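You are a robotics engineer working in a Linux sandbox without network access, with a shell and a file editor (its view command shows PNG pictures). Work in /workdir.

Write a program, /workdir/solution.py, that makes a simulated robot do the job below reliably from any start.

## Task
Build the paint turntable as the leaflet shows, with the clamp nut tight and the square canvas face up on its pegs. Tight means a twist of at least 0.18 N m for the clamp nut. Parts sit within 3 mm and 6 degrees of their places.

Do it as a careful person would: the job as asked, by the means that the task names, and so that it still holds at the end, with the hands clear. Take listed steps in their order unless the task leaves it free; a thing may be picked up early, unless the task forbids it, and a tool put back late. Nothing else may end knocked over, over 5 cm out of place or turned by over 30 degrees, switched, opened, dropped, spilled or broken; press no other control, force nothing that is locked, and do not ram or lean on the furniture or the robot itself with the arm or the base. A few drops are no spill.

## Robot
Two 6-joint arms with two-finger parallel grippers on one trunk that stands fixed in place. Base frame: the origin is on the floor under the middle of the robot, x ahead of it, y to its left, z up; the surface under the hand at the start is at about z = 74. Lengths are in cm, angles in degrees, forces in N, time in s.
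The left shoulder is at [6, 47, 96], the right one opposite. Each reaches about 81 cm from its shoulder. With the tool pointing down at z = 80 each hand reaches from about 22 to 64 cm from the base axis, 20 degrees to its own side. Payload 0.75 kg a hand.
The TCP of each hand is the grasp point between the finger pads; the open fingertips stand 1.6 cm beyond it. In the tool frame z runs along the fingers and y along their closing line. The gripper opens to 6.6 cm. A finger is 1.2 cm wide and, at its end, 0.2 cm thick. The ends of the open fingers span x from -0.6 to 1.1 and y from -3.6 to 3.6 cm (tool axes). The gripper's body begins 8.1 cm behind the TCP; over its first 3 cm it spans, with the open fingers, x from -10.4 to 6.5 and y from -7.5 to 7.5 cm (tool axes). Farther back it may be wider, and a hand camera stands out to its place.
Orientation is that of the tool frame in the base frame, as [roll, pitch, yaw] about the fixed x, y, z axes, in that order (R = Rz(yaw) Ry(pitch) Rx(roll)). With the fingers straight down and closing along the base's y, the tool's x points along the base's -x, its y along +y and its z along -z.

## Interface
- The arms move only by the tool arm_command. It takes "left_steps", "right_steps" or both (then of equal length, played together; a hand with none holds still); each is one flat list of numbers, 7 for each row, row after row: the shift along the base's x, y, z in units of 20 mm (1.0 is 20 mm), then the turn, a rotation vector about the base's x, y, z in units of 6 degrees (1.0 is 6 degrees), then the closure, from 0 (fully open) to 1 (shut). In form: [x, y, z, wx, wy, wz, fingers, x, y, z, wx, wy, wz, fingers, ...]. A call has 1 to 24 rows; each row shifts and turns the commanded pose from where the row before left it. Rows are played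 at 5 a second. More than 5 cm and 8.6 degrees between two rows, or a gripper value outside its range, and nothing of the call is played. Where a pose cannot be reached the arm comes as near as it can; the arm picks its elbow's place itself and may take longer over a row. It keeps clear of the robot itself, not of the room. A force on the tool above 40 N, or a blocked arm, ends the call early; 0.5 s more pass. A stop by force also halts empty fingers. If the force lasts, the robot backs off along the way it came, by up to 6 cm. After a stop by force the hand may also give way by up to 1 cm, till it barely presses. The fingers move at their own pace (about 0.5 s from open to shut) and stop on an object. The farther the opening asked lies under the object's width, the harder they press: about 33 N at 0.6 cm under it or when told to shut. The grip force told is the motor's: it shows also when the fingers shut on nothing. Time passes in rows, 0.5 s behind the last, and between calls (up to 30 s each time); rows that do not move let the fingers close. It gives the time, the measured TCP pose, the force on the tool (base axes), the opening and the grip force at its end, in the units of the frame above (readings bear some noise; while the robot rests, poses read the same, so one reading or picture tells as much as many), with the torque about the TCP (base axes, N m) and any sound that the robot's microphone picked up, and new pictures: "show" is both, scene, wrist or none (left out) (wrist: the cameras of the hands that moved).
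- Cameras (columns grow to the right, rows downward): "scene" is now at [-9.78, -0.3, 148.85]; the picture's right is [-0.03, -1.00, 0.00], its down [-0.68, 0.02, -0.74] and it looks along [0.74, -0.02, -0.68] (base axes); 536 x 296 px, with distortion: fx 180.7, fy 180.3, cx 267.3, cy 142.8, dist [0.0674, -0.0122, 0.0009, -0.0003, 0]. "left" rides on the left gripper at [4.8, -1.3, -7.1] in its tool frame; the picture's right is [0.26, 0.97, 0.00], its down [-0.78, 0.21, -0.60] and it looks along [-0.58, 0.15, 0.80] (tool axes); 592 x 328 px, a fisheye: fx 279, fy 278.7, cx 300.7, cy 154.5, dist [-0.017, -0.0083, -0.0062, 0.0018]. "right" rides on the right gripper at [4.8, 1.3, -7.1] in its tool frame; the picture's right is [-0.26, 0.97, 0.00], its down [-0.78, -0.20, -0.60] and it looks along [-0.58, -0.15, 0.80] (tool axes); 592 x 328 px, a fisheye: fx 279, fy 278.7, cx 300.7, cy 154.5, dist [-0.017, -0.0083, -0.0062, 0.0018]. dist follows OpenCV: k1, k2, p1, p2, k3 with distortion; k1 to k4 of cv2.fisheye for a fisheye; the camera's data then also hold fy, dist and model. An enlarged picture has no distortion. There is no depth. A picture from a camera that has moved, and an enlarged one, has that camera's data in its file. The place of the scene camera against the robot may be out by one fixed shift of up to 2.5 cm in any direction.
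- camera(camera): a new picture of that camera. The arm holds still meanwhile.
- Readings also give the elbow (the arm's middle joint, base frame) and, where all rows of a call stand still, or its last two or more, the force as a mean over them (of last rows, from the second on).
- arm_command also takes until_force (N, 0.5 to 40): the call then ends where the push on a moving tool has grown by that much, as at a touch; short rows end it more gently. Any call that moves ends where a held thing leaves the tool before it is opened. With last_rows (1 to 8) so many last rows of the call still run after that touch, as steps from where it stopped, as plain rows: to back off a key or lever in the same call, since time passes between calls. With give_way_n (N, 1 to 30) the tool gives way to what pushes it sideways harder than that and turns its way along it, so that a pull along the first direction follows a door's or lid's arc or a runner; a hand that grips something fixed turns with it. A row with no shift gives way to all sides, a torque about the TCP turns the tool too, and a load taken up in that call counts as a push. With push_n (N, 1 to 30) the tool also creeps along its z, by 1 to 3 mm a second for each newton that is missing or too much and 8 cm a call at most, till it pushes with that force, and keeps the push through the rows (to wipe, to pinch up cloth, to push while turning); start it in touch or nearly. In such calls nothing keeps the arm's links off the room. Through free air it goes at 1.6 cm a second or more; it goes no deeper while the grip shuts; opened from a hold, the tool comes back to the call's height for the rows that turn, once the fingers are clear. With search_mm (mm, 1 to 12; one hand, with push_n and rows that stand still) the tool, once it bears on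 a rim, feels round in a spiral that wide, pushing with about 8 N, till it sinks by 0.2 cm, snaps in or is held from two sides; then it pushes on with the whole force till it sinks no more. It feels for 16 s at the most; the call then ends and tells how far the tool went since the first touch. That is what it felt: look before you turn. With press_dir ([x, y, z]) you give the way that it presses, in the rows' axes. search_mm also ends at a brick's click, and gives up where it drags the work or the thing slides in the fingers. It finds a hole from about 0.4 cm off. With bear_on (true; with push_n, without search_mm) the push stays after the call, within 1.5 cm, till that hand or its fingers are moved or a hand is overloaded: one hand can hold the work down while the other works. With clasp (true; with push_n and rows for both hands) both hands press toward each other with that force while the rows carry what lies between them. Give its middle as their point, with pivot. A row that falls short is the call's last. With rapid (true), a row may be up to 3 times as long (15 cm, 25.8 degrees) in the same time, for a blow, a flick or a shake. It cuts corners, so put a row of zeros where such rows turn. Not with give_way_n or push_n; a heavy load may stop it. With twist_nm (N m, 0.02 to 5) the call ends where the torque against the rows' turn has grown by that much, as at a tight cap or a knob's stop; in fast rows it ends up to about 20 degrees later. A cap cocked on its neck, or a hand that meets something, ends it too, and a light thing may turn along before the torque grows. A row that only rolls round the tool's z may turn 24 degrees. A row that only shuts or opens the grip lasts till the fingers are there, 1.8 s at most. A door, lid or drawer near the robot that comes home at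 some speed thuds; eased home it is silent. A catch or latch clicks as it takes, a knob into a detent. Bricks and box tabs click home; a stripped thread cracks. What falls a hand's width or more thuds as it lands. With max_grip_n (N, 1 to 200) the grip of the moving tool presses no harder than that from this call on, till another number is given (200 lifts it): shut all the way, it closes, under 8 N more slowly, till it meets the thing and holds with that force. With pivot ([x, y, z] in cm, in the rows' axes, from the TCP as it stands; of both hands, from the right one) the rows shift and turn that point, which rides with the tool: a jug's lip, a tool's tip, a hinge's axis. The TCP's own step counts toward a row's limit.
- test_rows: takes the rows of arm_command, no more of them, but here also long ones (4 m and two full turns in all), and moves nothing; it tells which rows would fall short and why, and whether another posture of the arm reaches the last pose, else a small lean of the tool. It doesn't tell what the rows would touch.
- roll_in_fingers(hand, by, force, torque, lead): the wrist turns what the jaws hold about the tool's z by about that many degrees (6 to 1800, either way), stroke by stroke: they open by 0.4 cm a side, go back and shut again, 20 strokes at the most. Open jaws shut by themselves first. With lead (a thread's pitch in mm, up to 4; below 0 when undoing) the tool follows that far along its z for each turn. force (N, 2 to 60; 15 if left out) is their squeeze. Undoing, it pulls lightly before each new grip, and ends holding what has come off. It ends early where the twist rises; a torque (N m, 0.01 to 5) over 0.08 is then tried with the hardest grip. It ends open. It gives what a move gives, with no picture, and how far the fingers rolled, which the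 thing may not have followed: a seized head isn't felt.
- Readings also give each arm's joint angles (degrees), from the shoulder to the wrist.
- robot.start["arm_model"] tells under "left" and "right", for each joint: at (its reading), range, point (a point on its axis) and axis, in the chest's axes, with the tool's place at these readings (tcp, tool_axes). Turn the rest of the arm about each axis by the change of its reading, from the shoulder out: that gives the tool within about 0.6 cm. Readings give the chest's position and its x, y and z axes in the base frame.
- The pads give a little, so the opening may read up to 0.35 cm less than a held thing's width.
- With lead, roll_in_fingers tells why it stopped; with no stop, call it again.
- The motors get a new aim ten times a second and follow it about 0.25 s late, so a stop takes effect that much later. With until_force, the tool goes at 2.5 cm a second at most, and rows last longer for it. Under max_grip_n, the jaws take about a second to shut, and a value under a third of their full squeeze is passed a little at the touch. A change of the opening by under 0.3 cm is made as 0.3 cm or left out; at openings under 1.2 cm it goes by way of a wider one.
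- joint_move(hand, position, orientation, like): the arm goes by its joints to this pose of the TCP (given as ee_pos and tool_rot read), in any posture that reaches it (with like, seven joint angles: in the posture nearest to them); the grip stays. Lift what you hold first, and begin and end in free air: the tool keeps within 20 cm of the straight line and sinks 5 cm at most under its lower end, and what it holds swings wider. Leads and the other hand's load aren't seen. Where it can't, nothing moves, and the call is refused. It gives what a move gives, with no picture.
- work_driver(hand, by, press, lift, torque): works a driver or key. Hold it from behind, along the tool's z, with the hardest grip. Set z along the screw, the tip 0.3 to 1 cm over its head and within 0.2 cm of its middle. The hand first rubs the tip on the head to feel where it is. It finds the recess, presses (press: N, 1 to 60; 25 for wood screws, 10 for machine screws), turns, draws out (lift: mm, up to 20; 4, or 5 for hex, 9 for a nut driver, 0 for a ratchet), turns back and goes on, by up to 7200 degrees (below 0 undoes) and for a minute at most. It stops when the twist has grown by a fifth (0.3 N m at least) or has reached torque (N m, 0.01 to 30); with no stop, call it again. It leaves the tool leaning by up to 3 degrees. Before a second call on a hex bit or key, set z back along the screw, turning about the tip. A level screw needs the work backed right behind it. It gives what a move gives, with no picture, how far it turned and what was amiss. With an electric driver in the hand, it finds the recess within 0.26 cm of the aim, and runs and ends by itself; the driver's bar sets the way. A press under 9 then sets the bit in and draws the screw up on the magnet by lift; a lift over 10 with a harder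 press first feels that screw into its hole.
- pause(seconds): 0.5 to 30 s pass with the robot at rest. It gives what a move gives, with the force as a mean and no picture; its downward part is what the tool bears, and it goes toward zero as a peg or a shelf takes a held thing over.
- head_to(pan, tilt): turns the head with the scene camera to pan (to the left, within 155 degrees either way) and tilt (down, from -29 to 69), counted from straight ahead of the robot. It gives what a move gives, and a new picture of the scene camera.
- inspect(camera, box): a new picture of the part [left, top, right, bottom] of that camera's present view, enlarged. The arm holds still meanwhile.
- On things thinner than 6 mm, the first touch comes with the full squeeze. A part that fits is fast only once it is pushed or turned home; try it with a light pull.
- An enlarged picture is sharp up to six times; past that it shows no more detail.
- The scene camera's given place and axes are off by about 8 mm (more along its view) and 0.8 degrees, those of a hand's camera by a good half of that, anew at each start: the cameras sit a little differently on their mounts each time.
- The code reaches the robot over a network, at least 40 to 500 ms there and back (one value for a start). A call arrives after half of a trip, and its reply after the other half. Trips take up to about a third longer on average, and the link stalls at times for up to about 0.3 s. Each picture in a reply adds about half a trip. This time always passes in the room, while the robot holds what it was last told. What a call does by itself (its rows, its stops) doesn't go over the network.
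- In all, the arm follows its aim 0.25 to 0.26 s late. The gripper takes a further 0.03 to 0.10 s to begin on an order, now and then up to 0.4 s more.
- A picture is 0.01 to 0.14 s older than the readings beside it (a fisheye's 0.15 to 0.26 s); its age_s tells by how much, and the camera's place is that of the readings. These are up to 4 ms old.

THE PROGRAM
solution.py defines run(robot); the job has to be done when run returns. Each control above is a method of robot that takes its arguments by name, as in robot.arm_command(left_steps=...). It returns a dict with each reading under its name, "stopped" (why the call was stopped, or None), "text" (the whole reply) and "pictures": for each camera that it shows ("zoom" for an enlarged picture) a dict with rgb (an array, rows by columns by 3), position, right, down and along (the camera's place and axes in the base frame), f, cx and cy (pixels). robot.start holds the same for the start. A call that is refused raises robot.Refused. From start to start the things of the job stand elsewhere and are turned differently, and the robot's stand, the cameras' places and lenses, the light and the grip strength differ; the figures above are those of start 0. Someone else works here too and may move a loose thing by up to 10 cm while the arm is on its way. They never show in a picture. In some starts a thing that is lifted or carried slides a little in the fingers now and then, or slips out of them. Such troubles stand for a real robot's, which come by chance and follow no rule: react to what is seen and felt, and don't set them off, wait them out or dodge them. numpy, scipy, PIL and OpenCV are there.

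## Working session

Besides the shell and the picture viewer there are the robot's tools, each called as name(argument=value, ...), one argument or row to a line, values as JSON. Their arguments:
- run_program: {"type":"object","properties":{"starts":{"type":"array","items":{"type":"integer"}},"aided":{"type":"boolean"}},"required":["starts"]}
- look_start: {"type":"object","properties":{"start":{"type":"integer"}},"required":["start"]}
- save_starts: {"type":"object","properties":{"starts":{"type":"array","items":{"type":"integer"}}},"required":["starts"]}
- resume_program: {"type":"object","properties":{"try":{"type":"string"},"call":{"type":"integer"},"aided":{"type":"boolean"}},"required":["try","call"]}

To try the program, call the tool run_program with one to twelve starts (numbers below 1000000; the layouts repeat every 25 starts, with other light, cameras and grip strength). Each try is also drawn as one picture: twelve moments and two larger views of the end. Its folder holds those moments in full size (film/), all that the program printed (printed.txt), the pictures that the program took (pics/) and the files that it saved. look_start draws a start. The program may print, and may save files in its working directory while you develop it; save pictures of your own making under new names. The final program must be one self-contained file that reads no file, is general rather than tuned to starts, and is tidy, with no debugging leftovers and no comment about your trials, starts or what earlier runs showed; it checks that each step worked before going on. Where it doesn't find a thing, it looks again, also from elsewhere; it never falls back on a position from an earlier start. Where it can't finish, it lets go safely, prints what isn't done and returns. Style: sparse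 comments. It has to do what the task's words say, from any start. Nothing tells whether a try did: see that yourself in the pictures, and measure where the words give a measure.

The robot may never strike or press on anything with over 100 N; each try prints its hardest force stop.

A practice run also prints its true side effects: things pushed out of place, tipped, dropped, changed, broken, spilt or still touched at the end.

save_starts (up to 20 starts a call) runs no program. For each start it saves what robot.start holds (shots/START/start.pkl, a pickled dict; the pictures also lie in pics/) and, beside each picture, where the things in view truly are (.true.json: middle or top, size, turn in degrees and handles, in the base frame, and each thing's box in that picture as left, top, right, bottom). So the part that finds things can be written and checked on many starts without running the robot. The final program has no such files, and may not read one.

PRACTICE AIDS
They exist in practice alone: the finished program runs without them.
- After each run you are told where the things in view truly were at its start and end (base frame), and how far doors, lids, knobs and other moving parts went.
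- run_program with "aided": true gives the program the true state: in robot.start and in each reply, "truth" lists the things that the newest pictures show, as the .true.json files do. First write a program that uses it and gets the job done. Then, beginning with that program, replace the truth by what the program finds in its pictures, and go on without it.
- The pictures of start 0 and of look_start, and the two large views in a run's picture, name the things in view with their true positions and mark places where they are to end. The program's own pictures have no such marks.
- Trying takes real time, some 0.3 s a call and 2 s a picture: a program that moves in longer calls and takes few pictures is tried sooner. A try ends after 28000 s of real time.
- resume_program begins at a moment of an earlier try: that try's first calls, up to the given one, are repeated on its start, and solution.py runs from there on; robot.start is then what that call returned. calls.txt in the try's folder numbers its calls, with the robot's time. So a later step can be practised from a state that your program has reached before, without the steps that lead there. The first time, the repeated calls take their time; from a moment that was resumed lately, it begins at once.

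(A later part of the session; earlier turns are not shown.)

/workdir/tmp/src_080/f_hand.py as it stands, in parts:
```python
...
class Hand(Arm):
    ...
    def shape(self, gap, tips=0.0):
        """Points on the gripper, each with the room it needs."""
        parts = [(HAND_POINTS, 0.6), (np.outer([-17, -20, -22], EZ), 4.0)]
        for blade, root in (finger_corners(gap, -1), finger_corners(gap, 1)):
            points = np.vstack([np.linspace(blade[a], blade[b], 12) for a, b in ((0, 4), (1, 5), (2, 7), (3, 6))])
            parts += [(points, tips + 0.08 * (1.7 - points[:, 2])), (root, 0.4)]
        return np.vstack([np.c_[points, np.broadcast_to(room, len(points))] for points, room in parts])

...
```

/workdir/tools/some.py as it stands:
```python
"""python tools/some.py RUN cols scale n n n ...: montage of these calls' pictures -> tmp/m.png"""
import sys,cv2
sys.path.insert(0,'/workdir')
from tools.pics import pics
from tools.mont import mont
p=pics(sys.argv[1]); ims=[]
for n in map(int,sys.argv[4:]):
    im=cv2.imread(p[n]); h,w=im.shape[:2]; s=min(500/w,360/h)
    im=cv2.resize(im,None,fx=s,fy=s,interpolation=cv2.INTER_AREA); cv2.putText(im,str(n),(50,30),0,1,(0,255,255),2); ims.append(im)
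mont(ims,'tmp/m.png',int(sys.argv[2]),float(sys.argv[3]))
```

```bash
cd /workdir && cat src/e_arm.py | sed -n 60,213p; cat src/f_hand.py
```

```text
    its sag per N m of weight, and its friction band either way, at rest and per N m.
    """

    PASSING = np.array([0.22, 0.22, 0.22, 0.06, 0.15, 0.15, 0.15, 0.15, 0.15])
    SCATTER = np.array([0.07, 0.11, 0.18, 0.22, 0.2, 0.22])

    def __init__(self, shoulder):
        self.shoulder = shoulder
        sag, band, loaded = [0, 0.15, 0.08, 0.26, 0.54, 0], [0.06, 0.39, 0.24, 0.08, 0.12, 0.08], [0, 0.055, 0.025, 0, 0.1, 0]
        self.state = np.r_[np.zeros(15), sag, band, loaded]
        self.cov = np.diag(np.r_[np.full(6, 0.4), self.PASSING, 0.15 * self.state[15:]] ** 2)

    def terms(self, q, way):
        weight = 0.125 * jacobian(self.shoulder, q, -14 * EZ)[2]
        weight[1] -= 0.09 * (about_y(q[1]) @ UPPER)[0]
        J = jacobian(self.shoulder, q)
        back = np.linalg.solve(J.T @ J + 1e-3 * np.eye(6), J.T)
        twist = back[:, 3:] @ forward(self.shoulder, q)[:3, :3]
        way = np.diag(np.broadcast_to(way, 6))
        return np.hstack([back[:, :3] / DEG, twist, twist, np.eye(6), np.diag(weight), way, way * np.abs(weight)])

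    def lead(self, q, way):
        return self.terms(q, way) @ self.state * DEG

    def fade(self, travel):
        kept = np.ones(len(self.state))
        kept[6:15] = np.exp(-np.repeat([0.23, 0.04], [3, 6]) - 0.1 * travel / DEG)
        self.state, self.cov = self.state * kept, self.cov * np.outer(kept, kept)
        self.cov[6:15, 6:15] += np.diag((1 - kept[6:15] ** 2) * self.PASSING ** 2)

    def lose_track(self):
        self.cov[:6, :6] += 0.6 ** 2 * np.eye(6)

    def learn(self, q, way, short):
        """`short` tells how far each joint fell short of its goal q. What falls far short counts for little."""
        short = short / DEG
        went = np.where(way != 0, way, -np.sign(short) * (np.abs(short) > self.SCATTER))
        rows, used = self.terms(q, went), went != 0
        surprise = (short + (self.terms(q, way) - rows) @ self.state)[used]
        spread = rows[used] @ self.cov @ rows[used].T + np.diag(self.SCATTER[used] ** 2)
        spread += np.diag(np.maximum(surprise ** 2 / 6 - np.diag(spread), 0))
        gain = self.cov @ rows[used].T @ np.linalg.inv(spread)
        self.state, self.cov = self.state + gain @ surprise, self.cov - gain @ rows[used] @ self.cov


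class Arm:
    """One arm, moved in true poses: `zero` holds what its joint readings lack of the truth."""

    def __init__(self, robot, name):
        self.robot, self.name, self.side = robot, name, 1 if name == "left" else -1
        self.shoulder = np.array([6.0, 47 * self.side, robot.start["chest position"][2]])
        self.zero, self.friction = np.zeros(6), Friction(self.shoulder)
        self.closure, self.squeeze = 0.0, 200
        self.take(robot.start)
        self.aim = self.led(self.read, 0)

    def take(self, reply):
        """Blends the rounded readings into one set of joint angles."""
        told = {key[len(self.name) + 1:]: value for key, value in reply.items() if key.startswith(self.name + "_")}
        self.told = pose(told["ee_pos"], Rotation.from_euler("xyz", told["tool_rot"], degrees=True).as_matrix())
        q = np.delete(told["joint angles"], 2) * DEG * np.where([1, 0, 0, 1, 0, 1], -self.side, 1)
        weight = np.repeat([1 / 0.012, 1 / (0.05 * DEG)], 3)
        J = jacobian(self.shoulder, q) * weight[:, None]
        miss = offset(self.told, forward(self.shoulder, q)) * weight
        self.read = q + np.linalg.solve(J.T @ J + np.eye(6) / (0.03 * DEG) ** 2, J.T @ miss)
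        self.gap, self.grip_force, self.reply = told["finger_gap"], told["gripper_force"], reply

    @property
    def T(self):
        return forward(self.shoulder, self.read + self.zero)

    def joints(self, T):
        return inverse(self.shoulder, T) - self.zero

    def strain(self, q):
        """0 for an easy posture, over 1 for one that is too near a joint's limit for fine work."""
        room = np.minimum(q - JOINT_LOW, JOINT_HIGH - q).min() / DEG
        return max(max(55 - q[2] / DEG, 0) ** 2 / 24 ** 2, (22 - room) / 18, (35 - q[4] / DEG) / 21)

    def led(self, q, way):
        """The commanded pose that brings the joints to q when they come the given way."""
        return forward(self.shoulder, q + self.friction.lead(q, way))

    def play(self, aims, **options):
        """Sends the commanded pose through `aims`."""
        poses = [self.aim]
        for aim in aims:
            poses += between(poses[-1], aim, 4.8, 8.4 * DEG)
        rows = [np.r_[offset(b, a) / ([2] * 3 + [6 * DEG] * 3), self.closure] for a, b in zip(poses, poses[1:])]
        for k in range(0, len(rows), 24):
            steps = [float(v) for v in np.concatenate(rows[k:k + 24])]
            self.take(self.robot.arm_command(**{self.name + "_steps": steps}, max_grip_n=self.squeeze, **options))
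            if self.reply["stopped"]:
                self.aim = self.led(self.read, 0)
                self.friction.lose_track()
                raise Trouble(f"the {self.name} arm was stopped: {self.reply['stopped']}")
        self.aim = poses[-1]

    def follow(self, path, free=True):
        """Moves through joint angles, leading each joint by its friction, and eases off at the end."""
        aims, way = [], np.zeros(6)
        self.friction.fade(np.abs(np.array(path) - self.read).max())
        for q, last in zip(path, [self.read] + path):
            way = np.where(np.abs(q - last) > 0.02 * DEG, np.sign(q - last), way)
            aims.append(self.led(q, way))
        self.play(aims + aims[-1:] * 2 + [self.led(path[-1], 0)])
        if free:
            self.friction.learn(path[-1], way, path[-1] - self.read)

    def go(self, *stops, step=3.0, free=True):
        poses = [self.T]
        for T in stops:
            poses += between(poses[-1], T, step)
        path = [self.joints(T) for T in poses[1:]]
        if (np.array(path) < JOINT_LOW + 5 * DEG).any() or (np.array(path) > JOINT_HIGH).any():
            raise Trouble(f"the {self.name} arm cannot reach that far")
        self.follow(path, free)

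    def error(self, T, point, weight):
        return offset(T @ pose(point), self.T @ pose(point)) * weight

    def inch(self, T, point=(0, 0, 0), weight=FINE, free=True, sinking=False):
        """A small move with those joints that gain more than their stick-slip spoils."""
        J = jacobian(self.shoulder, self.read + self.zero, point) * np.array(weight)[:, None]
        scatter = np.array([0.08, 0.1 * (not sinking), 0.14, 0.12, 0.12, 0.12]) * DEG
        error, options = self.error(T, point, weight), []
        for used in list(itertools.product((0, 1), repeat=6))[1:]:
            K = J * used
            step = np.linalg.solve(K.T @ K + 1e-2 * np.eye(6), K.T @ error)
            options.append((((K @ step - error) ** 2).sum() + ((K * scatter) ** 2).sum(), step))
        self.follow([self.read + min(options, key=first)[1]], free)

    def lean_on(self, T, force, point):
        """Moves a point of the tool toward its place in T while it exerts a force, and stays under load."""
        J = jacobian(self.shoulder, self.read + self.zero, point)
        step = np.linalg.solve(J, self.error(T, point, 1)) + J[:3].T @ force / STIFFNESS
        self.play([self.led(self.read + step, np.clip(step / (0.15 * DEG), -1, 1))] * 3)

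    def settle(self, T, within=0.06, point=(0, 0, 0), weight=FINE, tries=7, free=True):
        for _ in range(tries):
            miss = np.linalg.norm(self.error(T, point, weight))
            if miss < within:
                return True
            self.go(T, free=free) if miss > 0.5 else self.inch(T, point, weight, free)
        return False

    def fingers(self, gap, squeeze=200):
        self.closure, self.squeeze = float(np.clip(1 - gap / OPENING, 0, 1)), squeeze
        self.play([self.aim] * 3)

    def rest(self, seconds=0.5):
        self.take(self.robot.pause(seconds=seconds))


def filled(a, b, step):
    """Points all over the faces of a box."""
    axes = [np.linspace(lo, hi, int(np.ceil((hi - lo) / step)) + 1) for lo, hi in zip(a, b)]
    points = np.array(list(itertools.product(*axes)))
    return points[(np.isclose(points, a) | np.isclose(points, b)).any(1)]


HAND_BOXES = [((-3.2, -7.5, -11.1), (2.4, 7.5, -8.1)), ((-10.5, -2.3, -13.5), (-6, 2.3, -8.1)),
              ((3.2, -2.8, -9.5), (6.5, 2.8, -6.3)), ((-6, -2.5, -16), (3, 2.5, -11.1))]
HAND_POINTS = np.vstack([filled(a, b, 1.9) for a, b in HAND_BOXES])
PALM_MODEL = Solid([Block(a, b) for a, b in HAND_BOXES] + [Round(-24, -16, 4)])
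FOREARM_MODEL = Solid([Round(0, FOREARM, 3.5)])
HAND_MODEL = Solid(PALM_MODEL.pieces + [Block((-3, -6, -8), (2.2, 6, -1))])


class Hand(Arm):
    """An arm with its camera and its load."""

    def __init__(self, robot, name):
        super().__init__(robot, name)
        self.mount, self.held, self.span = np.eye(4), None, 0.0
        self.lens = View(robot.start["pictures"][name])
        self.lens.T = inv(self.told) @ self.lens.T

    def snap(self, box=None):
        """A picture with the camera's pose in the tool's frame."""
        if box is None:
            view = View(self.robot.camera(camera=self.name)["pictures"][self.name])
        else:
            view = View(self.robot.inspect(camera=self.name, box=[int(v) for v in box])["pictures"]["zoom"])
        view.T = self.mount @ inv(self.told) @ view.T
        return view

    def look(self, around=None):
        """A picture, enlarged round given points if any. The fingers are blanked out, except in its copy `whole`."""
        box = None
        if around is not None:
            uv = self.lens.pixels(apply(inv(self.T @ self.mount), around))
            half = np.clip(np.ptp(uv, axis=0).max() / 2 + 15, 60, self.lens.height / 2)
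            middle = np.clip((uv.min(0) + uv.max(0)) / 2, half, np.array([self.lens.width, self.lens.height]) - half)
            box = np.r_[middle - half, middle + half]
        view = self.snap(box)
        mask = np.zeros_like(view.blind)
        for corners in finger_corners(self.gap, -1) + finger_corners(self.gap, 1):
            points = apply(inv(view.T), np.vstack([np.linspace(a, b, 12) for a, b in itertools.combinations(corners, 2)]))
            uv = view.project(points[points[:, 2] > 0.3]).clip(-4000, 4000)
            cv2.fillConvexPoly(mask, cv2.convexHull(np.rint(uv).astype(np.int32)), 1)
        view.T = self.T @ view.T
        view.whole = copy.copy(view)
        view.maps, view.blind = {}, view.blind | cv2.dilate(mask, np.ones((int(view.f[0] / 130) * 2 + 1,) * 2, np.uint8))
        return view

    def find_mount(self):
        """Finds where the camera truly sits by the fingers in its pictures."""
        views, left = [], (self.lens.width - self.lens.height) // 2
        for gap in (2.6, 4.6, OPENING):
            self.fingers(gap)
            self.rest()
            views.append(self.snap([left, 0, left + self.lens.height, self.lens.height]))
            views[-1].body = Fingers(self.gap)
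        starts = search(views[1], views[1].body, [np.eye(4)], lattice(0.12, 1, 0.8, 1), 3, 6)
        fit = max((Fit(views, None, T, [0.4] * 3 + [0.008] * 3, (8, 4), prior=np.eye(4)) for T in starts), key=lambda f: f.score)
        self.mount = inv(fit.T) @ self.mount
        return fit.score

    def shape(self, gap, tips=0.0):
        """Points on the gripper, each with the room it needs."""
        parts = [(HAND_POINTS, 0.6), (np.outer([-17, -20, -22], EZ), 4.0)]
        for blade, root in (finger_corners(gap, -1), finger_corners(gap, 1)):
            points = np.vstack([np.linspace(blade[a], blade[b], 12) for a, b in ((0, 4), (1, 5), (2, 7), (3, 6))])
            parts += [(points, tips + 0.08 * (1.7 - points[:, 2])), (root, 0.4)]
        return np.vstack([np.c_[points, np.broadcast_to(room, len(points))] for points, room in parts])

    def sweep(self, joints, shape):
        """The points of a shape and of the arm's links in each posture."""
        sets = []
        for q in joints:
            T = forward(self.shoulder, q + self.zero)
            knuckle = self.shoulder + about_z(q[0]) @ about_y(q[1]) @ (UPPER * EZ)
            links = np.vstack([np.linspace(apply(T, -HAND * EZ), elbow(self.shoulder, q + self.zero), 8), knuckle])
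            sets.append(np.vstack([np.c_[apply(T, shape[:, :3]), shape[:, 3]], np.c_[links, np.full(9, 4.0)]]))
        return np.array(sets)

    def load(self):
        """The held part, or nothing, as bodies in the room."""
        return [(self.held.kind.solid, self.T @ self.held.T)] if self.held else []

    def bodies(self, T, gap):
        return [(Solid([Hull(corners) for side in (-1, 1) for corners in finger_corners(gap, side)]), T), (PALM_MODEL, T)]

    def forearm(self):
        wrist = apply(self.T, -HAND * EZ)
        return FOREARM_MODEL, pose(wrist, swing(EZ, unit(elbow(self.shoulder, self.read + self.zero) - wrist)))

    def finger_bodies(self):
        return self.bodies(self.T, self.gap)[:1]

    def crooked(self):
        """Whether the fingers hold a loose part by its edges instead of its sides."""
        kind, closing = self.held.kind, self.held.T[1, :3]
        return kind in LOOSE and (self.gap > kind.width + 0.02 or np.hypot(closing[0] * kind.long, closing[2]) > 0.12)

    def gripping(self):
        return max(self.span - 0.5, 0.08) < self.gap < self.span + 0.9
```

```bash
cd /workdir && ls runs/080_start101/pics | sed -n '95,125p' | tr '\n' ' '; python tools/some.py runs/080_start101 4 0.5 309 319 332 339 && cp tmp/m.png tmp/m1.png; ls runs/080_start48/pics | sed -n '90,125p' | tr '\n' ' '; python tools/some.py runs/080_start48 4 0.5 319 323 340 356 && cp tmp/m.png tmp/m2.png; grep -n washer runs/080_start101/printed.txt runs/080_start48/printed.txt | head
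```

```text
175_zoom.json 175_zoom.png 179_left.json 179_left.png 180_zoom.json 180_zoom.png 182_zoom.json 182_zoom.png 189_zoom.json 189_zoom.png 191_left.json 191_left.png 192_zoom.json 192_zoom.png 194_left.json 194_left.png 195_zoom.json 195_zoom.png 207_left.json 207_left.png 208_zoom.json 208_zoom.png 217_left.json 217_left.png 218_zoom.json 218_zoom.png 219_left.json 219_left.png 220_zoom.json 220_zoom.png 222_left.json 146_zoom.png 148_zoom.json 148_zoom.png 155_zoom.json 155_zoom.png 157_left.json 157_left.png 158_zoom.json 158_zoom.png 160_left.json 160_left.png 161_zoom.json 161_zoom.png 170_left.json 170_left.png 171_zoom.json 171_zoom.png 177_left.json 177_left.png 178_zoom.json 178_zoom.png 179_left.json 179_left.png 180_zoom.json 180_zoom.png 182_left.json 182_left.png 185_left.json 185_left.png 196_left.json 196_left.png 198_left.json 198_left.png 199_zoom.json 199_zoom.png 208_left.json runs/080_start101/printed.txt:1:Setback: the washer did not stay in its place
runs/080_start101/printed.txt:2:Setback: the washer is not to be found
runs/080_start101/printed.txt:3:Setback: the washer is not to be found
runs/080_start101/printed.txt:4:Setback: the washer is not to be found
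runs/080_start101/printed.txt:5:Setback: the washer is not to be found
runs/080_start101/printed.txt:6:Setback: the washer is not to be found
runs/080_start101/printed.txt:7:Setback: the washer is not to be found
runs/080_start101/printed.txt:8:Setback: the washer is not to be found
runs/080_start101/printed.txt:9:Setback: the washer is not to be found
runs/080_start101/printed.txt:10:Not done: the washer is not fitted; the clamp nut is not tight; the pegs are not all in; the canvas is not on its pegs; the far wall is not in; the right wall is not in; the left wall is not in; the near wall is not in; the canvas is not in the middle.Traceback (most recent call last):
  File "/workdir/tools/some.py", line 8, in <module>
    im=cv2.imread(p[n]); h,w=im.shape[:2]; s=min(500/w,360/h)
                  ~^^^
KeyError: 309
```

```bash
cd /workdir && ls runs/080_start101/pics | grep png | awk -F_ '$1>285 && $1<360' | tr '\n' ' '; echo; ls runs/080_start48/pics | grep png | awk -F_ '$1>285 && $1<360' | tr '\n' ' '; python tools/some.py runs/080_start101 3 1 319 332 339 && cp tmp/m.png tmp/m1.png;  python tools/some.py runs/080_start48 3 1 319 323 340 && cp tmp/m.png tmp/m2.png; python -c "
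import cv2,numpy as np
a=cv2.imread('tmp/m1.png');b=cv2.imread('tmp/m2.png');w=max(a.shape[1],b.shape[1])
cv2.imwrite('tmp/m.png',np.vstack([np.pad(x,((0,0),(0,w-x.shape[1]),(0,0))) for x in (a,b)]))"
```

```text
289_left.png 290_zoom.png 298_left.png 299_zoom.png 304_left.png 305_zoom.png 309_left.png 310_zoom.png 318_left.png 319_zoom.png 322_left.png 323_zoom.png 329_left.png 330_zoom.png 333_left.png 334_zoom.png 336_left.png 337_zoom.png 339_zoom.png 340_left.png 344_left.png 345_zoom.png 347_zoom.png 353_zoom.png 357_left.png 358_zoom.png 
286_left.png 287_zoom.png 289_zoom.png 295_zoom.png 297_left.png 298_zoom.png 303_left.png 304_zoom.png 322_left.png 323_zoom.png 326_left.png 327_zoom.png 342_left.png 343_zoom.png 345_left.png 346_zoom.png 
```

View /workdir/tmp/m.png

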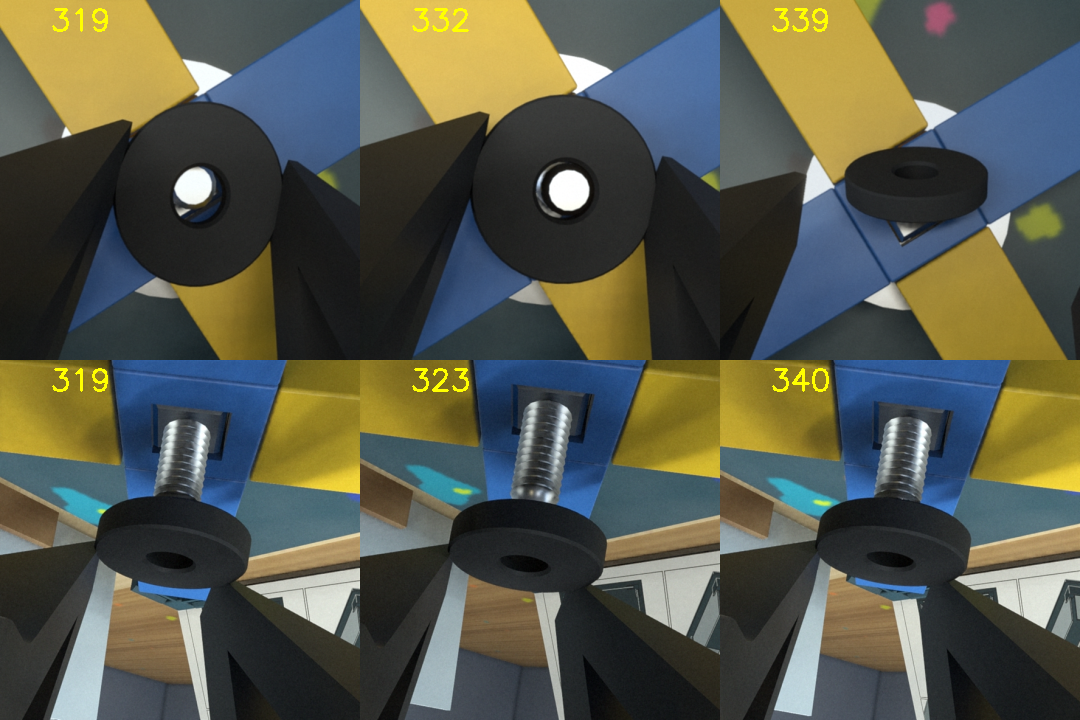

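```bash
cd /workdir && for f in runs/0[67]*/log.txt; do l=$(grep -E '^ \* .* washer ' $f | sed -E 's/^ \* ([0-9]+) +washer +/\1 /' | cut -c1-62 | tr '\n' '|'); [ -n "$l" ] && echo "$(echo $f | cut -d/ -f2) $l"; done | tail -42 | cut -c1-330
```

```text
070_start10 394 [-0.05  0.01  3.34  0.06 -0.75  0.  ] 0.73 gap 2.67 [ 46.1|397 [-0.09 -0.03  1.97 -0.63  0.1  -0.  ] 0.73 gap 2.67 [ 46.1|408 [-0.04 -0.04  0.64  2.21 -5.41  0.01] 0.70 gap 2.72 [ 46.1|
070_start13 479 [ 0.09  0.21  3.48 -2.66  0.77 -0.01] 0.69 gap 2.58 [51.83|483 [ 0.04 -0.04  2.15 -0.49  0.1  -0.  ] 0.68 gap 2.58 [51.76|498 [-0.15  0.1   0.71 -0.02  0.82  0.01] 0.69 gap 2.58 [51.52|
070_start17 332 [-0.23 -0.39  3.25 -1.42 -0.03 -0.01] 0.63 gap 2.64 [45.86|335 [-0.04 -0.12  2.39 -0.97 -0.64 -0.01] 0.61 gap 2.64 [46.16|353 [-0.01  0.1   1.61 -6.08 -4.14 -0.03] 0.67 gap 2.67 [46.09|395 [-0.3   0.19  3.37 -1.06 -0.21 -0.01] 0.69 gap 2.67 [45.9 |400 [ 0.08 -0.06  2.1  -0.27 -0.19 -0.  ] 0.68 gap 2.67 [46.25|413
070_start18 452 [-0.23  0.25  2.82  1.02  0.19 -0.  ] 0.72 gap 2.69 [45.22|455 [-0.02 -0.09  2.07  0.16 -0.34  0.  ] 0.71 gap 2.69 [45.4 |466 [ -0.03   0.     1.32 -16.39 -26.33   0.  ] 0.53 gap 2.76 |501 [-0.24  0.18  3.06  0.58  0.11  0.  ] 0.72 gap 2.66 [45.15|505 [ 0.07 -0.04  2.15 -0.21 -0.79  0.  ] 0.72 gap 2.66 [45.47|522
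070_start2 406 [-0.04 -0.3   3.4  -1.37 -0.93 -0.01] 0.75 gap 2.63 [56.67|409 [ 0.06 -0.03  2.22 -0.03  0.2   0.  ] 0.74 gap 2.66 [56.8 |422 [ 0.1  -0.02  1.54 -0.97 -0.14 -0.  ] 0.75 gap 2.66 [56.81|425 [ 0.04 -0.11  2.3  -0.23  0.5  -0.  ] 0.72 gap 2.66 [56.73|450 [ 0.24 -0.12  1.52 -3.58 -4.48 -0.03] 0.75 gap 2.66 [56.86|459 
070_start6 477 [-0.04 -0.    3.14  0.15  0.1   0.  ] 0.56 gap 2.67 [45.64|481 [ 0.03 -0.04  2.13  0.23  0.3   0.  ] 0.61 gap 2.67 [45.7 |500 [ 0.04 -0.14  1.59 -0.56 -0.19 -0.  ] 0.63 gap 2.7 [45.68 |504 [ 0.11 -0.05  2.09 -0.27 -0.09 -0.  ] 0.61 gap 2.7 [45.74 |514 [-0.06 -0.03  1.56 -1.26 -0.16 -0.01] 0.62 gap 2.7 [45.59 |519 
072_start12 321 [-0.01  0.32  3.32  0.31 -0.33  0.  ] 0.57 gap 2.48 [51.34|324 [-0.    0.05  2.32 -0.4  -0.19 -0.  ] 0.60 gap 2.48 [51.38|333 [-0.06  0.01  1.21 -0.09 -0.36  0.  ] 0.56 gap 2.68 [51.27|
072_start13 522 [ 0.09  0.04  3.47  0.06 -0.93 -0.  ] 0.71 gap 2.43 [51.7 |525 [ 0.03  0.07  2.12  0.04 -0.2   0.  ] 0.71 gap 2.43 [51.64|538 [-0.07 -0.04  0.96 -0.86  0.6   0.  ] 0.68 gap 2.62 [51.53|
072_start15 273 [ 0.05 -0.26  3.32 -0.55 -0.32 -0.  ] 0.61 gap 2.38 [46.05|276 [-0.01  0.    2.36  0.14 -0.43 -0.  ] 0.62 gap 2.38 [46.09|287 [-0.04 -0.01  0.93  0.04  0.32  0.  ] 0.63 gap 2.6 [46.03 |
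072_start17 399 [-0.04 -0.15  2.95 -0.46 -0.09 -0.  ] 0.57 gap 2.43 [45.96|402 [ 0.01 -0.03  1.77  0.23  0.21  0.  ] 0.63 gap 2.43 [45.96|408 [-0.12  0.03  1.52 -0.32  0.09 -0.  ] 0.62 gap 2.43 [45.85|
072_start5 404 [-0.02 -0.24  3.54 -2.77 -0.38 -0.01] 0.60 gap 2.37 [56.34|407 [-0.03  0.    2.11  0.03  0.08  0.  ] 0.66 gap 2.37 [56.28|414 [0.08 0.05 1.63 0.6  0.27 0.  ] 0.67 gap 2.37 [56.47 -9.36|417 [ 0.03  0.06  1.62  2.1  -2.22  0.  ] 0.68 gap 2.37 [56.4 |423 [-0.08 -0.1   1.16  1.56 -1.36 -0.  ] 0.66 gap 2.58 [56.28|
074_start29 329 [-0.08  0.06  3.67 -0.11 -0.7  -0.  ] 0.62 gap 2.38 [50.59|334 [-0.05  0.09  2.04  0.43 -0.22  0.  ] 0.63 gap 2.38 [50.56|346 [-0.02  0.01  1.19 -0.04 -0.06 -0.  ] 0.62 gap 2.65 [50.6 |
074_start41 265 [-0.11 -0.    3.44 -0.27 -0.09 -0.  ] 0.56 gap 2.36 [46.18|268 [ 0.1   0.18  2.08 -0.36  0.43  0.  ] 0.59 gap 2.36 [46.29|277 [-0.07 -0.22  1.62 -0.02  0.83  0.01] 0.64 gap 2.36 [46.21|281 [-0.04 -0.07  2.19  0.66  0.15  0.  ] 0.59 gap 2.36 [46.28|297 [-0.04  0.05  1.48  0.61  1.44  0.02] 0.64 gap 2.36 [46.22|
074_start44 254 [-0.06  0.2   3.5   0.45  0.91  0.  ] 0.47 gap 2.38 [50.86|257 [ 0.14 -0.01  1.87 -0.44  1.3   0.01] 0.61 gap 2.38 [51.06|265 [-0.05 -0.02  1.1   0.23  2.12  0.  ] 0.60 gap 2.61 [50.86|
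075_start27 370 [ 0.05 -0.34  3.63 -0.65  0.01 -0.01] 0.75 gap 2.44 [56.48|374 [ 0.01  0.09  2.08 -0.29 -0.48 -0.  ] 0.74 gap 2.44 [56.41|385 [-0.05 -0.06  1.08 -1.11  0.35 -0.01] 0.70 gap 2.66 [56.3 |
075_start31 291 [ 0.11 -0.07  3.61 -1.27 -2.82  0.01] 0.56 gap 2.41 [45.67|294 [ 0.02  0.    2.12  1.7   0.78 -0.  ] 0.67 gap 2.41 [45.44|303 [ 0.03 -0.07  1.51  0.48 -1.09 -0.02] 0.67 gap 2.41 [45.54|
075_start33 255 [-0.06  0.01  3.13  0.43 -0.17  0.  ] 0.63 gap 2.36 [50.76|258 [ 0.09 -0.09  2.07  0.15 -0.28  0.  ] 0.66 gap 2.36 [50.87|274 [-0.03  0.06  0.62  0.78  0.72 -0.  ] 0.68 gap 2.62 [50.72|
075_start57 268 [ 0.06  0.02  3.42 -0.33 -0.02 -0.  ] 0.66 gap 2.38 [45.43|271 [ 0.02 -0.02  2.25  0.02  0.15  0.  ] 0.68 gap 2.38 [45.38|284 [-0.09  0.01  1.63 -0.87  0.32  0.  ] 0.68 gap 2.38 [45.35|287 [-0.06 -0.03  1.89 -1.14  0.01 -0.01] 0.68 gap 2.38 [45.38|300 [-0.03 -0.01  1.27 -0.58  0.34  0.  ] 0.67 gap 2.69 [45.35|
076_start30 453 [ 0.09 -0.25  3.38 -0.01 -0.27  0.  ] 0.77 gap 2.46 [55.35|456 [-0.06  0.01  2.14  0.23  0.34  0.  ] 0.79 gap 2.46 [55.24|464 [ 0.21  0.18  1.37  0.68 -0.16  0.  ] 0.80 gap 2.46 [55.48|467 [ 0.03 -0.01  1.98 -0.34  0.36 -0.  ] 0.79 gap 2.46 [55.25|484 [-0.07 -0.09  1.25 -1.67  2.34 -0.01] 0.74 gap 2.67 [55.06|487
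076_start37 338 [ 0.17  0.32  3.43  0.23 -0.39  0.  ] 0.65 gap 2.48 [51.39|341 [ 0.06 -0.06  2.14  0.06 -0.26  0.  ] 0.62 gap 2.48 [51.26|351 [-0.07  0.1   1.25  0.7   0.55  0.01] 0.60 gap 2.66 [51.11|
076_start43 521 [-0.09  0.18  3.74  0.05 -0.21  0.  ] 0.63 gap 2.37 [45.15|529 [ 0.01  0.05  1.97 -0.43 -0.24 -0.  ] 0.63 gap 2.37 [45.25|538 [ 0.13 -0.07  1.46 -0.22 -0.88  0.  ] 0.66 gap 2.37 [45.4 |543 [ 0.02  0.06  2.02  0.13 -0.87  0.01] 0.64 gap 2.37 [45.26|550 [-0.17  0.12  1.32  0.04  0.46  0.  ] 0.62 gap 2.55 [45.09|553
076_start53 340 [-0.26  0.41  2.67  0.56  0.54 -0.  ] 0.63 gap 2.42 [40.04|347 [-0.07  0.07  2.06 -1.   -0.63  0.  ] 0.64 gap 2.42 [40.31|353 [-0.03  0.05  0.85  0.03 -0.35  0.  ] 0.65 gap 2.62 [40.26|
076_start60 388 [ 0.27 -0.36  3.58  0.64 -0.65 -0.  ] 0.74 gap 2.41 [ 46.2|391 [ 0.04 -0.12  2.17 -0.36  0.11 -0.  ] 0.71 gap 2.4 [ 45.96|398 [-0.07 -0.08  0.84 -0.7   1.51 -0.  ] 0.69 gap 2.63 [ 45.8|
076_start86 327 [-0.24 -0.21  3.35 -0.12 -0.26 -0.  ] 0.55 gap 2.35 [45.87|330 [ 0.   -0.02  2.07 -0.14  0.38  0.  ] 0.55 gap 2.35 [46.13|340 [-0.06  0.    1.09 -0.23  0.8   0.  ] 0.58 gap 2.6 [46.07 |
077_start25 337 [-0.08 -0.22  3.65 -0.33  0.2   0.  ] 0.71 gap 2.38 [45.94|340 [ 0.01 -0.02  1.92  1.09  0.14 -0.01] 0.69 gap 2.38 [45.99|344 [-0.06 -0.03  0.92  2.16  1.31 -0.01] 0.69 gap 2.59 [45.91|
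077_start26 331 [ 0.4  -0.56  2.72 -3.73 -3.13 -0.04] 0.62 gap 2.43 [46.37|335 [-0.02  0.01  1.86  0.19 -0.41 -0.  ] 0.56 gap 2.43 [45.92|343 [ 0.09 -0.05  1.    1.62  0.67  0.  ] 0.54 gap 2.62 [46.02|
077_start34 308 [ 0.25  0.1   3.36  1.98 -0.6   0.  ] 0.65 gap 2.42 [50.61|312 [ 0.1   0.03  2.13  0.18 -0.44  0.01] 0.65 gap 2.42 [50.43|321 [ 0.02  0.05  0.97  0.92  1.61 -0.02] 0.72 gap 2.62 [50.34|
077_start39 300 [  0.33  -0.06   2.44 -10.04 -15.29  -0.16] 0.42 gap 2.41 |303 [ 0.31 -0.2   1.86 -0.27 -2.54 -0.02] 0.65 gap 2.41 [51.85|310 [ 0.04 -0.08  1.54  0.01 -1.54 -0.01] 0.63 gap 2.41 [51.59|
077_start55 363 [ 0.21  0.12  3.5   0.58 -1.02  0.  ] 0.68 gap 2.37 [56.57|366 [-0.12 -0.    1.91 -0.28  0.07  0.  ] 0.73 gap 2.37 [56.25|376 [ 0.01  0.03  1.09  0.06  0.21 -0.  ] 0.75 gap 2.62 [56.39|
077_start78 272 [ 0.26  0.07  3.23 -0.52 -0.95 -0.01] 0.54 gap 2.43 [40.61|275 [-0.04  0.03  2.19 -0.48  0.01  0.  ] 0.58 gap 2.43 [40.33|285 [-0.02  0.02  0.98  0.54  0.68 -0.  ] 0.60 gap 2.62 [40.32|
078_start51 415 [ 0.19  0.14  3.71 -0.2  -0.31 -0.  ] 0.69 gap 2.36 [46.14|418 [-0.07  0.08  2.15 -0.23  0.1  -0.  ] 0.69 gap 2.36 [45.87|428 [ 0.1   0.05  1.4  -0.85  0.15 -0.01] 0.70 gap 2.36 [46.05|
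078_start52 384 [ 0.02 -0.03  3.45 -0.7  -0.63 -0.  ] 0.61 gap 2.35 [56.67|387 [-0.04  0.02  2.06 -0.25 -0.29 -0.  ] 0.62 gap 2.35 [56.62|394 [-0.03 -0.02  1.07  0.09  0.32  0.  ] 0.58 gap 2.59 [56.6 |
078_start62 308 [-0.35 -0.06  3.36 -0.36  0.27 -0.  ] 0.65 gap 2.43 [50.91|312 [ 0.07 -0.15  2.02 -0.69 -0.31 -0.  ] 0.68 gap 2.43 [51.3 |320 [-0.02  0.05  1.1  -0.06  0.58  0.  ] 0.67 gap 2.66 [51.17|
078_start65 299 [ 0.26 -0.17  3.18 -1.84 -2.09 -0.01] 0.58 gap 2.31 [46.2 |302 [-0.08  0.1   2.16  0.22 -0.19  0.  ] 0.56 gap 2.31 [45.9 |310 [-0.18  0.18  1.12  0.76  0.58  0.  ] 0.56 gap 2.55 [45.8 |
078_start67 349 [-0.21 -0.19  3.17 -0.49 -0.72 -0.  ] 0.61 gap 2.48 [46.18|352 [-0.02 -0.01  2.27  0.16 -0.8  -0.01] 0.63 gap 2.48 [46.39|359 [ 0.02  0.15  1.38 -0.49  0.47  0.  ] 0.61 gap 2.66 [46.31|362 [-0.05 -0.05  1.99 -1.11 -0.39 -0.  ] 0.58 gap 2.66 [46.3 |371 [-0.03 -0.05  0.49  1.2   0.95 -0.  ] 0.61 gap 2.66 [46.34|
078_start85 357 [ 0.26 -0.02  3.27 -0.24 -0.46  0.  ] 0.72 gap 2.43 [ 46.3|360 [-0.05  0.01  2.17 -0.28  0.93 -0.01] 0.70 gap 2.43 [ 46.0|369 [ 0.08  0.01  1.41 -2.52  1.71  0.  ] 0.75 gap 2.43 [ 46.2|
```

```bash
cd /workdir; cat dev.py | head -70
```

```text
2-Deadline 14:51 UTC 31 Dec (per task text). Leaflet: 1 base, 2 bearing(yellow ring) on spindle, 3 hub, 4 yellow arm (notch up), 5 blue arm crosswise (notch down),
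3:6 washer(black), 7 nut(red), 8 four pegs in arm holes, 9 canvas (square to base; arms on the diagonals), 10 four walls in corner slots.
4-Layouts: base yaw always -90, x in 40.8..55.8, y in -4,-9,-14. table z=74, board top 74.9. Parts scattered left, some tilted on board edge, hub may lie (65deg), pegs may lie.
5-Seen layouts (save_starts): 0..19 in shots/. 20..24 kept unseen for the final test.
--
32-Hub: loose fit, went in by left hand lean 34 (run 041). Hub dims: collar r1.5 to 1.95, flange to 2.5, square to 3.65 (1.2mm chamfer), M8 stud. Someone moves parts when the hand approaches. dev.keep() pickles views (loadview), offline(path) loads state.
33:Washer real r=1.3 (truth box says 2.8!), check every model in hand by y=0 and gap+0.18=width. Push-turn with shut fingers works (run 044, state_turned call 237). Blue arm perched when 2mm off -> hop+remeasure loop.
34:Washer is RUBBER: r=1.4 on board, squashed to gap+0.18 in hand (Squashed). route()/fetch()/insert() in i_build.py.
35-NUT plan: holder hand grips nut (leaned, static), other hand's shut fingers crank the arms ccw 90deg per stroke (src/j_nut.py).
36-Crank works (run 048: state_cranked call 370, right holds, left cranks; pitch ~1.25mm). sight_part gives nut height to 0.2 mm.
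--
--
61-079 (unaided, single file): 20 FAILED (peg against holder), 21 22 23 24 103 built. 080 = end grasps for pegs + lenient wall check (tmp/sol_080.py)
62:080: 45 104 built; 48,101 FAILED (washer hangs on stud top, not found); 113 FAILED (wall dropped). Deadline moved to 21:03
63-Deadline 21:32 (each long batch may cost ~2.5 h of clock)
import glob, pickle, sys, json, os
_ns=globals()
for _f in sorted(glob.glob('/workdir/src/*.py')): exec(compile(open(_f).read(),_f,'exec'),_ns)
from tools.mont import mont
np.set_printoptions(precision=2,suppress=True,linewidth=200)
def draw(view,body,T,scale=1,screen=None,im=None,col=(0,255,0),gamma=0.7):
    if im is None:
        im=(255*(view.rgb[...,::-1]/255.)**gamma).astype(np.uint8); im=cv2.resize(np.ascontiguousarray(im),None,fx=scale,fy=scale,interpolation=cv2.INTER_CUBIC)
    if body is None: return im
    t=Trace(view,body,T,3,screen)
    if len(t.uv):
        m=t.misses(T,1.0)[1]
        for u,k in zip(t.uv,m):
            cv2.circle(im,tuple(int(v) for v in ((u+0.5)*scale-0.5)*16),12,col if k>0.3 else (0,0,255),-1,cv2.LINE_AA,4)
    return im
def loadpic(path):
    p=json.load(open(path[:-4]+'.json')); p['rgb']=np.ascontiguousarray(cv2.imread(path)[...,::-1]); return p
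def readpose(r,h): return pose(r[h+'_ee_pos'],Rotation.from_euler('xyz',r[h+'_tool_rot'],degrees=True).as_matrix())
from scipy.spatial import cKDTree
def tune(make,x0,obs,sig,rounds=4,reaches=(6,3),sx=0.3,prior=None):
    """joint fit of model parameters x and the poses; obs=[[views],T,*extra]; make(x,*extra)->body"""
    x=np.array(x0,float); x0=x.copy(); sig=np.asarray(sig,float)
    for it in range(rounds):
        A=np.diag(np.ones(len(x))/np.asarray(sx)**2); g=-A@(x-x0); sc=[]; memo={}
        def mk(k,ex):
            if (k,tuple(ex)) not in memo:
                xx=x.copy()
                if k>=0: xx[k]+=1e-4
                memo[k,tuple(ex)]=make(xx,*ex)
            return memo[k,tuple(ex)]
        def raw(b,eye): return np.vstack([p.edges(eye,b.step) for p in b.pieces]+b.marks)
        for o in obs:
            ex=o[2:] 
            for v in o[0]:
                if hasattr(v,'ex'): v.body=mk(-1,v.ex)
            F=Fit(o[0],mk(-1,getattr(o[0][0],'ex',ex)),o[1],sig,reaches[-1:] if it else reaches,prior=prior); o[1]=F.T; sc.append(F.score)
            Js=[];Ms=[];Ws=[]
            for v in o[0]:
                ex=getattr(v,'ex',ex)
                t=Trace(v,mk(-1,ex),F.T,reaches[0])
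                if not len(t.uv): continue
                miss,match=t.misses(F.T,max(0.9,reaches[0]*0.5*0.6**it)); J=t.slopes(F.T); eye=apply(inv(F.T),v.T[:3,3])
                e0=raw(mk(-1,ex),eye); K=[]; i0=cKDTree(e0[:,:3]).query(t.local)[1]
                for k in range(len(x)):
                    e1=raw(mk(k,ex),eye)
                    dd,i1=cKDTree(e1*[1,1,1,.01,.01,.01]).query(e0[i0]*[1,1,1,.01,.01,.01])
                    d=((v.pixels(apply(F.T,e1[i1,:3]))-t.uv)*t.normal).sum(1)*1e4
                    K.append(np.where(dd<2e-3,d,0))
                Js.append(np.c_[J,np.array(K).T]); Ms.append(miss); Ws.append(match)
            if not Js: continue
            J=np.vstack(Js); m=np.hstack(Ms); w=np.hstack(Ws)
            H=J.T@(J*w[:,None]); b=J.T@(w*m); H[:6,:6]+=np.diag(1/sig**2); b[:6]-=0 if prior is None else offset(F.T,prior)/sig**2
            S=H[6:,:6]@np.linalg.inv(H[:6,:6]); A+=H[6:,6:]-S@H[:6,6:]; g+=b[6:]-S@b[:6]
        x=x+np.linalg.solve(A,g)
    print('x',np.round(x,3).tolist(),'\nsd',np.round(np.sqrt(np.diag(np.linalg.inv(A))),3).tolist(),'\nscore',np.mean(sc))
    return x

import time
class Spy:
    """counts calls; keeps the latest truth"""
    def __init__(self,robot,n=0): self._r=robot; self.n=n; self.start=robot.start; self.Refused=robot.Refused; self.clock=robot.start.get('clock',0); self.truth=robot.start.get('truth',[]); self.log=[]
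    def __getattr__(self,k):
        f=getattr(self._r,k)
        def g(**kw):
            r=f(**kw); self.n+=1; self.clock=r.get('clock',self.clock); self.truth=r.get('truth',self.truth)
            if 'left_ee_pos' in r or 'right_ee_pos' in r: self.log.append((k,kw,{a:b for a,b in r.items() if a not in('pictures','truth')}))
            if r.get('stopped'): print('   STOP',self.n,r['stopped'])
            if 'sound' in r and r['sound']: print('   SOUND',self.n,r['sound'])
            return r
        return g
```

```bash
cd /workdir && cut -c1-120 runs/080_start48/printed.txt | head -5; cat tools/pics.py | head -20; grep -n '' runs/080_start48/calls.txt | sed -n '296,362p' | awk '{printf "%s %s %s | ", $1,$2,$4}'; ls runs/080_start48/pics | grep png | sort -n | tail -60 | head -40 | tr '\n' ' '; python tools/pics.py runs/080_start48 296 360 left,zoom 5 0.55
```

```text
Setback: the washer slipped out of the fingers
Setback: the washer is not to be found
Setback: the washer is not to be found
Setback: the washer is not to be found
Setback: the washer is not to be found
"""python tools/pics.py RUN FROM TO [filter] [cols] [scale]: montage of the pictures taken in these calls -> tmp/m.png"""
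import sys,glob,os,cv2
sys.path.insert(0,'/workdir')
from tools.mont import mont
def pics(run):
    calls=[int(l.split()[0]) for l in open(run+'/calls.txt') if l.split()[-1] in ('camera','inspect','head_to')]
    fs=sorted([f for f in glob.glob(run+'/pics/*.png') if int(os.path.basename(f).split('_')[0])>0],key=lambda f:int(os.path.basename(f).split('_')[0]))
    assert len(calls)==len(fs),(len(calls),len(fs))
    return dict(zip(calls,fs))
if __name__=='__main__':
    run,a,b=sys.argv[1],int(sys.argv[2]),int(sys.argv[3]); flt=(sys.argv[4] if len(sys.argv)>4 else 'left,right').split(',')
    ims=[]
    for n,f in pics(run).items():
        if a<=n<=b and any(k in os.path.basename(f) for k in flt):
            im=cv2.imread(f); cv2.putText(im,str(n),(60,30),0,1,(0,255,255),2); ims.append(im)
    print(len(ims)); mont(ims,'tmp/m.png',int(sys.argv[5]) if len(sys.argv)>5 else 3,float(sys.argv[6]) if len(sys.argv)>6 else 0.7)
296:296 487.0 arm_command | 297:297 488.5 arm_command | 298:298 490.0 arm_command | 299:299 491.5 arm_command | 300:300 491.7 camera | 301:301 492.0 inspect | 302:302 494.2 arm_command | 303:303 494.4 camera | 304:304 494.8 inspect | 305:305 497.1 arm_command | 306:306 498.7 arm_command | 307:307 500.1 arm_command | 308:308 501.6 arm_command | 309:309 503.2 arm_command | 310:310 504.6 arm_command | 311:311 506.2 arm_command | 312:312 507.7 arm_command | 313:313 509.2 arm_command | 314:314 510.7 arm_command | 315:315 512.2 arm_command | 316:316 513.7 arm_command | 317:317 515.2 arm_command | 318:318 515.4 camera | 319:319 515.7 inspect | 320:320 518.0 arm_command | 321:321 519.5 arm_command | 322:322 519.7 camera | 323:323 520.0 inspect | 324:324 522.2 arm_command | 325:325 523.7 arm_command | 326:326 525.2 arm_command | 327:327 526.8 arm_command | 328:328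 528.5 arm_command | 329:329 530.0 arm_command | 330:330 531.5 arm_command | 331:331 533.0 arm_command | 332:332 534.5 arm_command | 333:333 536.0 arm_command | 334:334 537.5 arm_command | 335:335 539.0 arm_command | 336:336 540.6 arm_command | 337:337 542.1 arm_command | 338:338 543.6 arm_command | 339:339 543.7 camera | 340:340 544.0 inspect | 341:341 545.3 pause | 342:342 546.8 arm_command | 343:343 548.7 arm_command | 344:344 549.9 pause | 345:345 555.0 arm_command | 346:346 555.1 inspect | 347:347 560.0 arm_command | 348:348 560.2 camera | 349:349 565.5 arm_command | 350:350 565.7 inspect | 351:351 567.6 inspect | 352:352 568.5 inspect | 353:353 570.2 inspect | 354:354 575.4 arm_command | 355:355 575.6 camera | 356:356 575.9 inspect | 357:357 581.7 arm_command | 358:358 581.9 inspect | 359:359 582.5 inspect | 360:360 583.3 inspect | 361:361 585.0 inspect | 362:362 586.0 inspect | 616_zoom.png 617_zoom.png 618_zoom.png 619_zoom.png 621_left.png 623_left.png 625_left.png 627_left.png 629_left.png 631_left.png 634_right.png 637_right.png 641_zoom.png 643_right.png 645_zoom.png 646_zoom.png 647_zoom.png 648_zoom.png 650_left.png 651_zoom.png 653_zoom.png 654_zoom.png 655_zoom.png 656_zoom.png 657_zoom.png 658_zoom.png 659_zoom.png 660_zoom.png 662_left.png 664_left.png 666_left.png 669_left.png 671_left.png 673_left.png 676_right.png 678_right.png 682_zoom.png 684_right.png 686_zoom.png 687_zoom.png 20
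```

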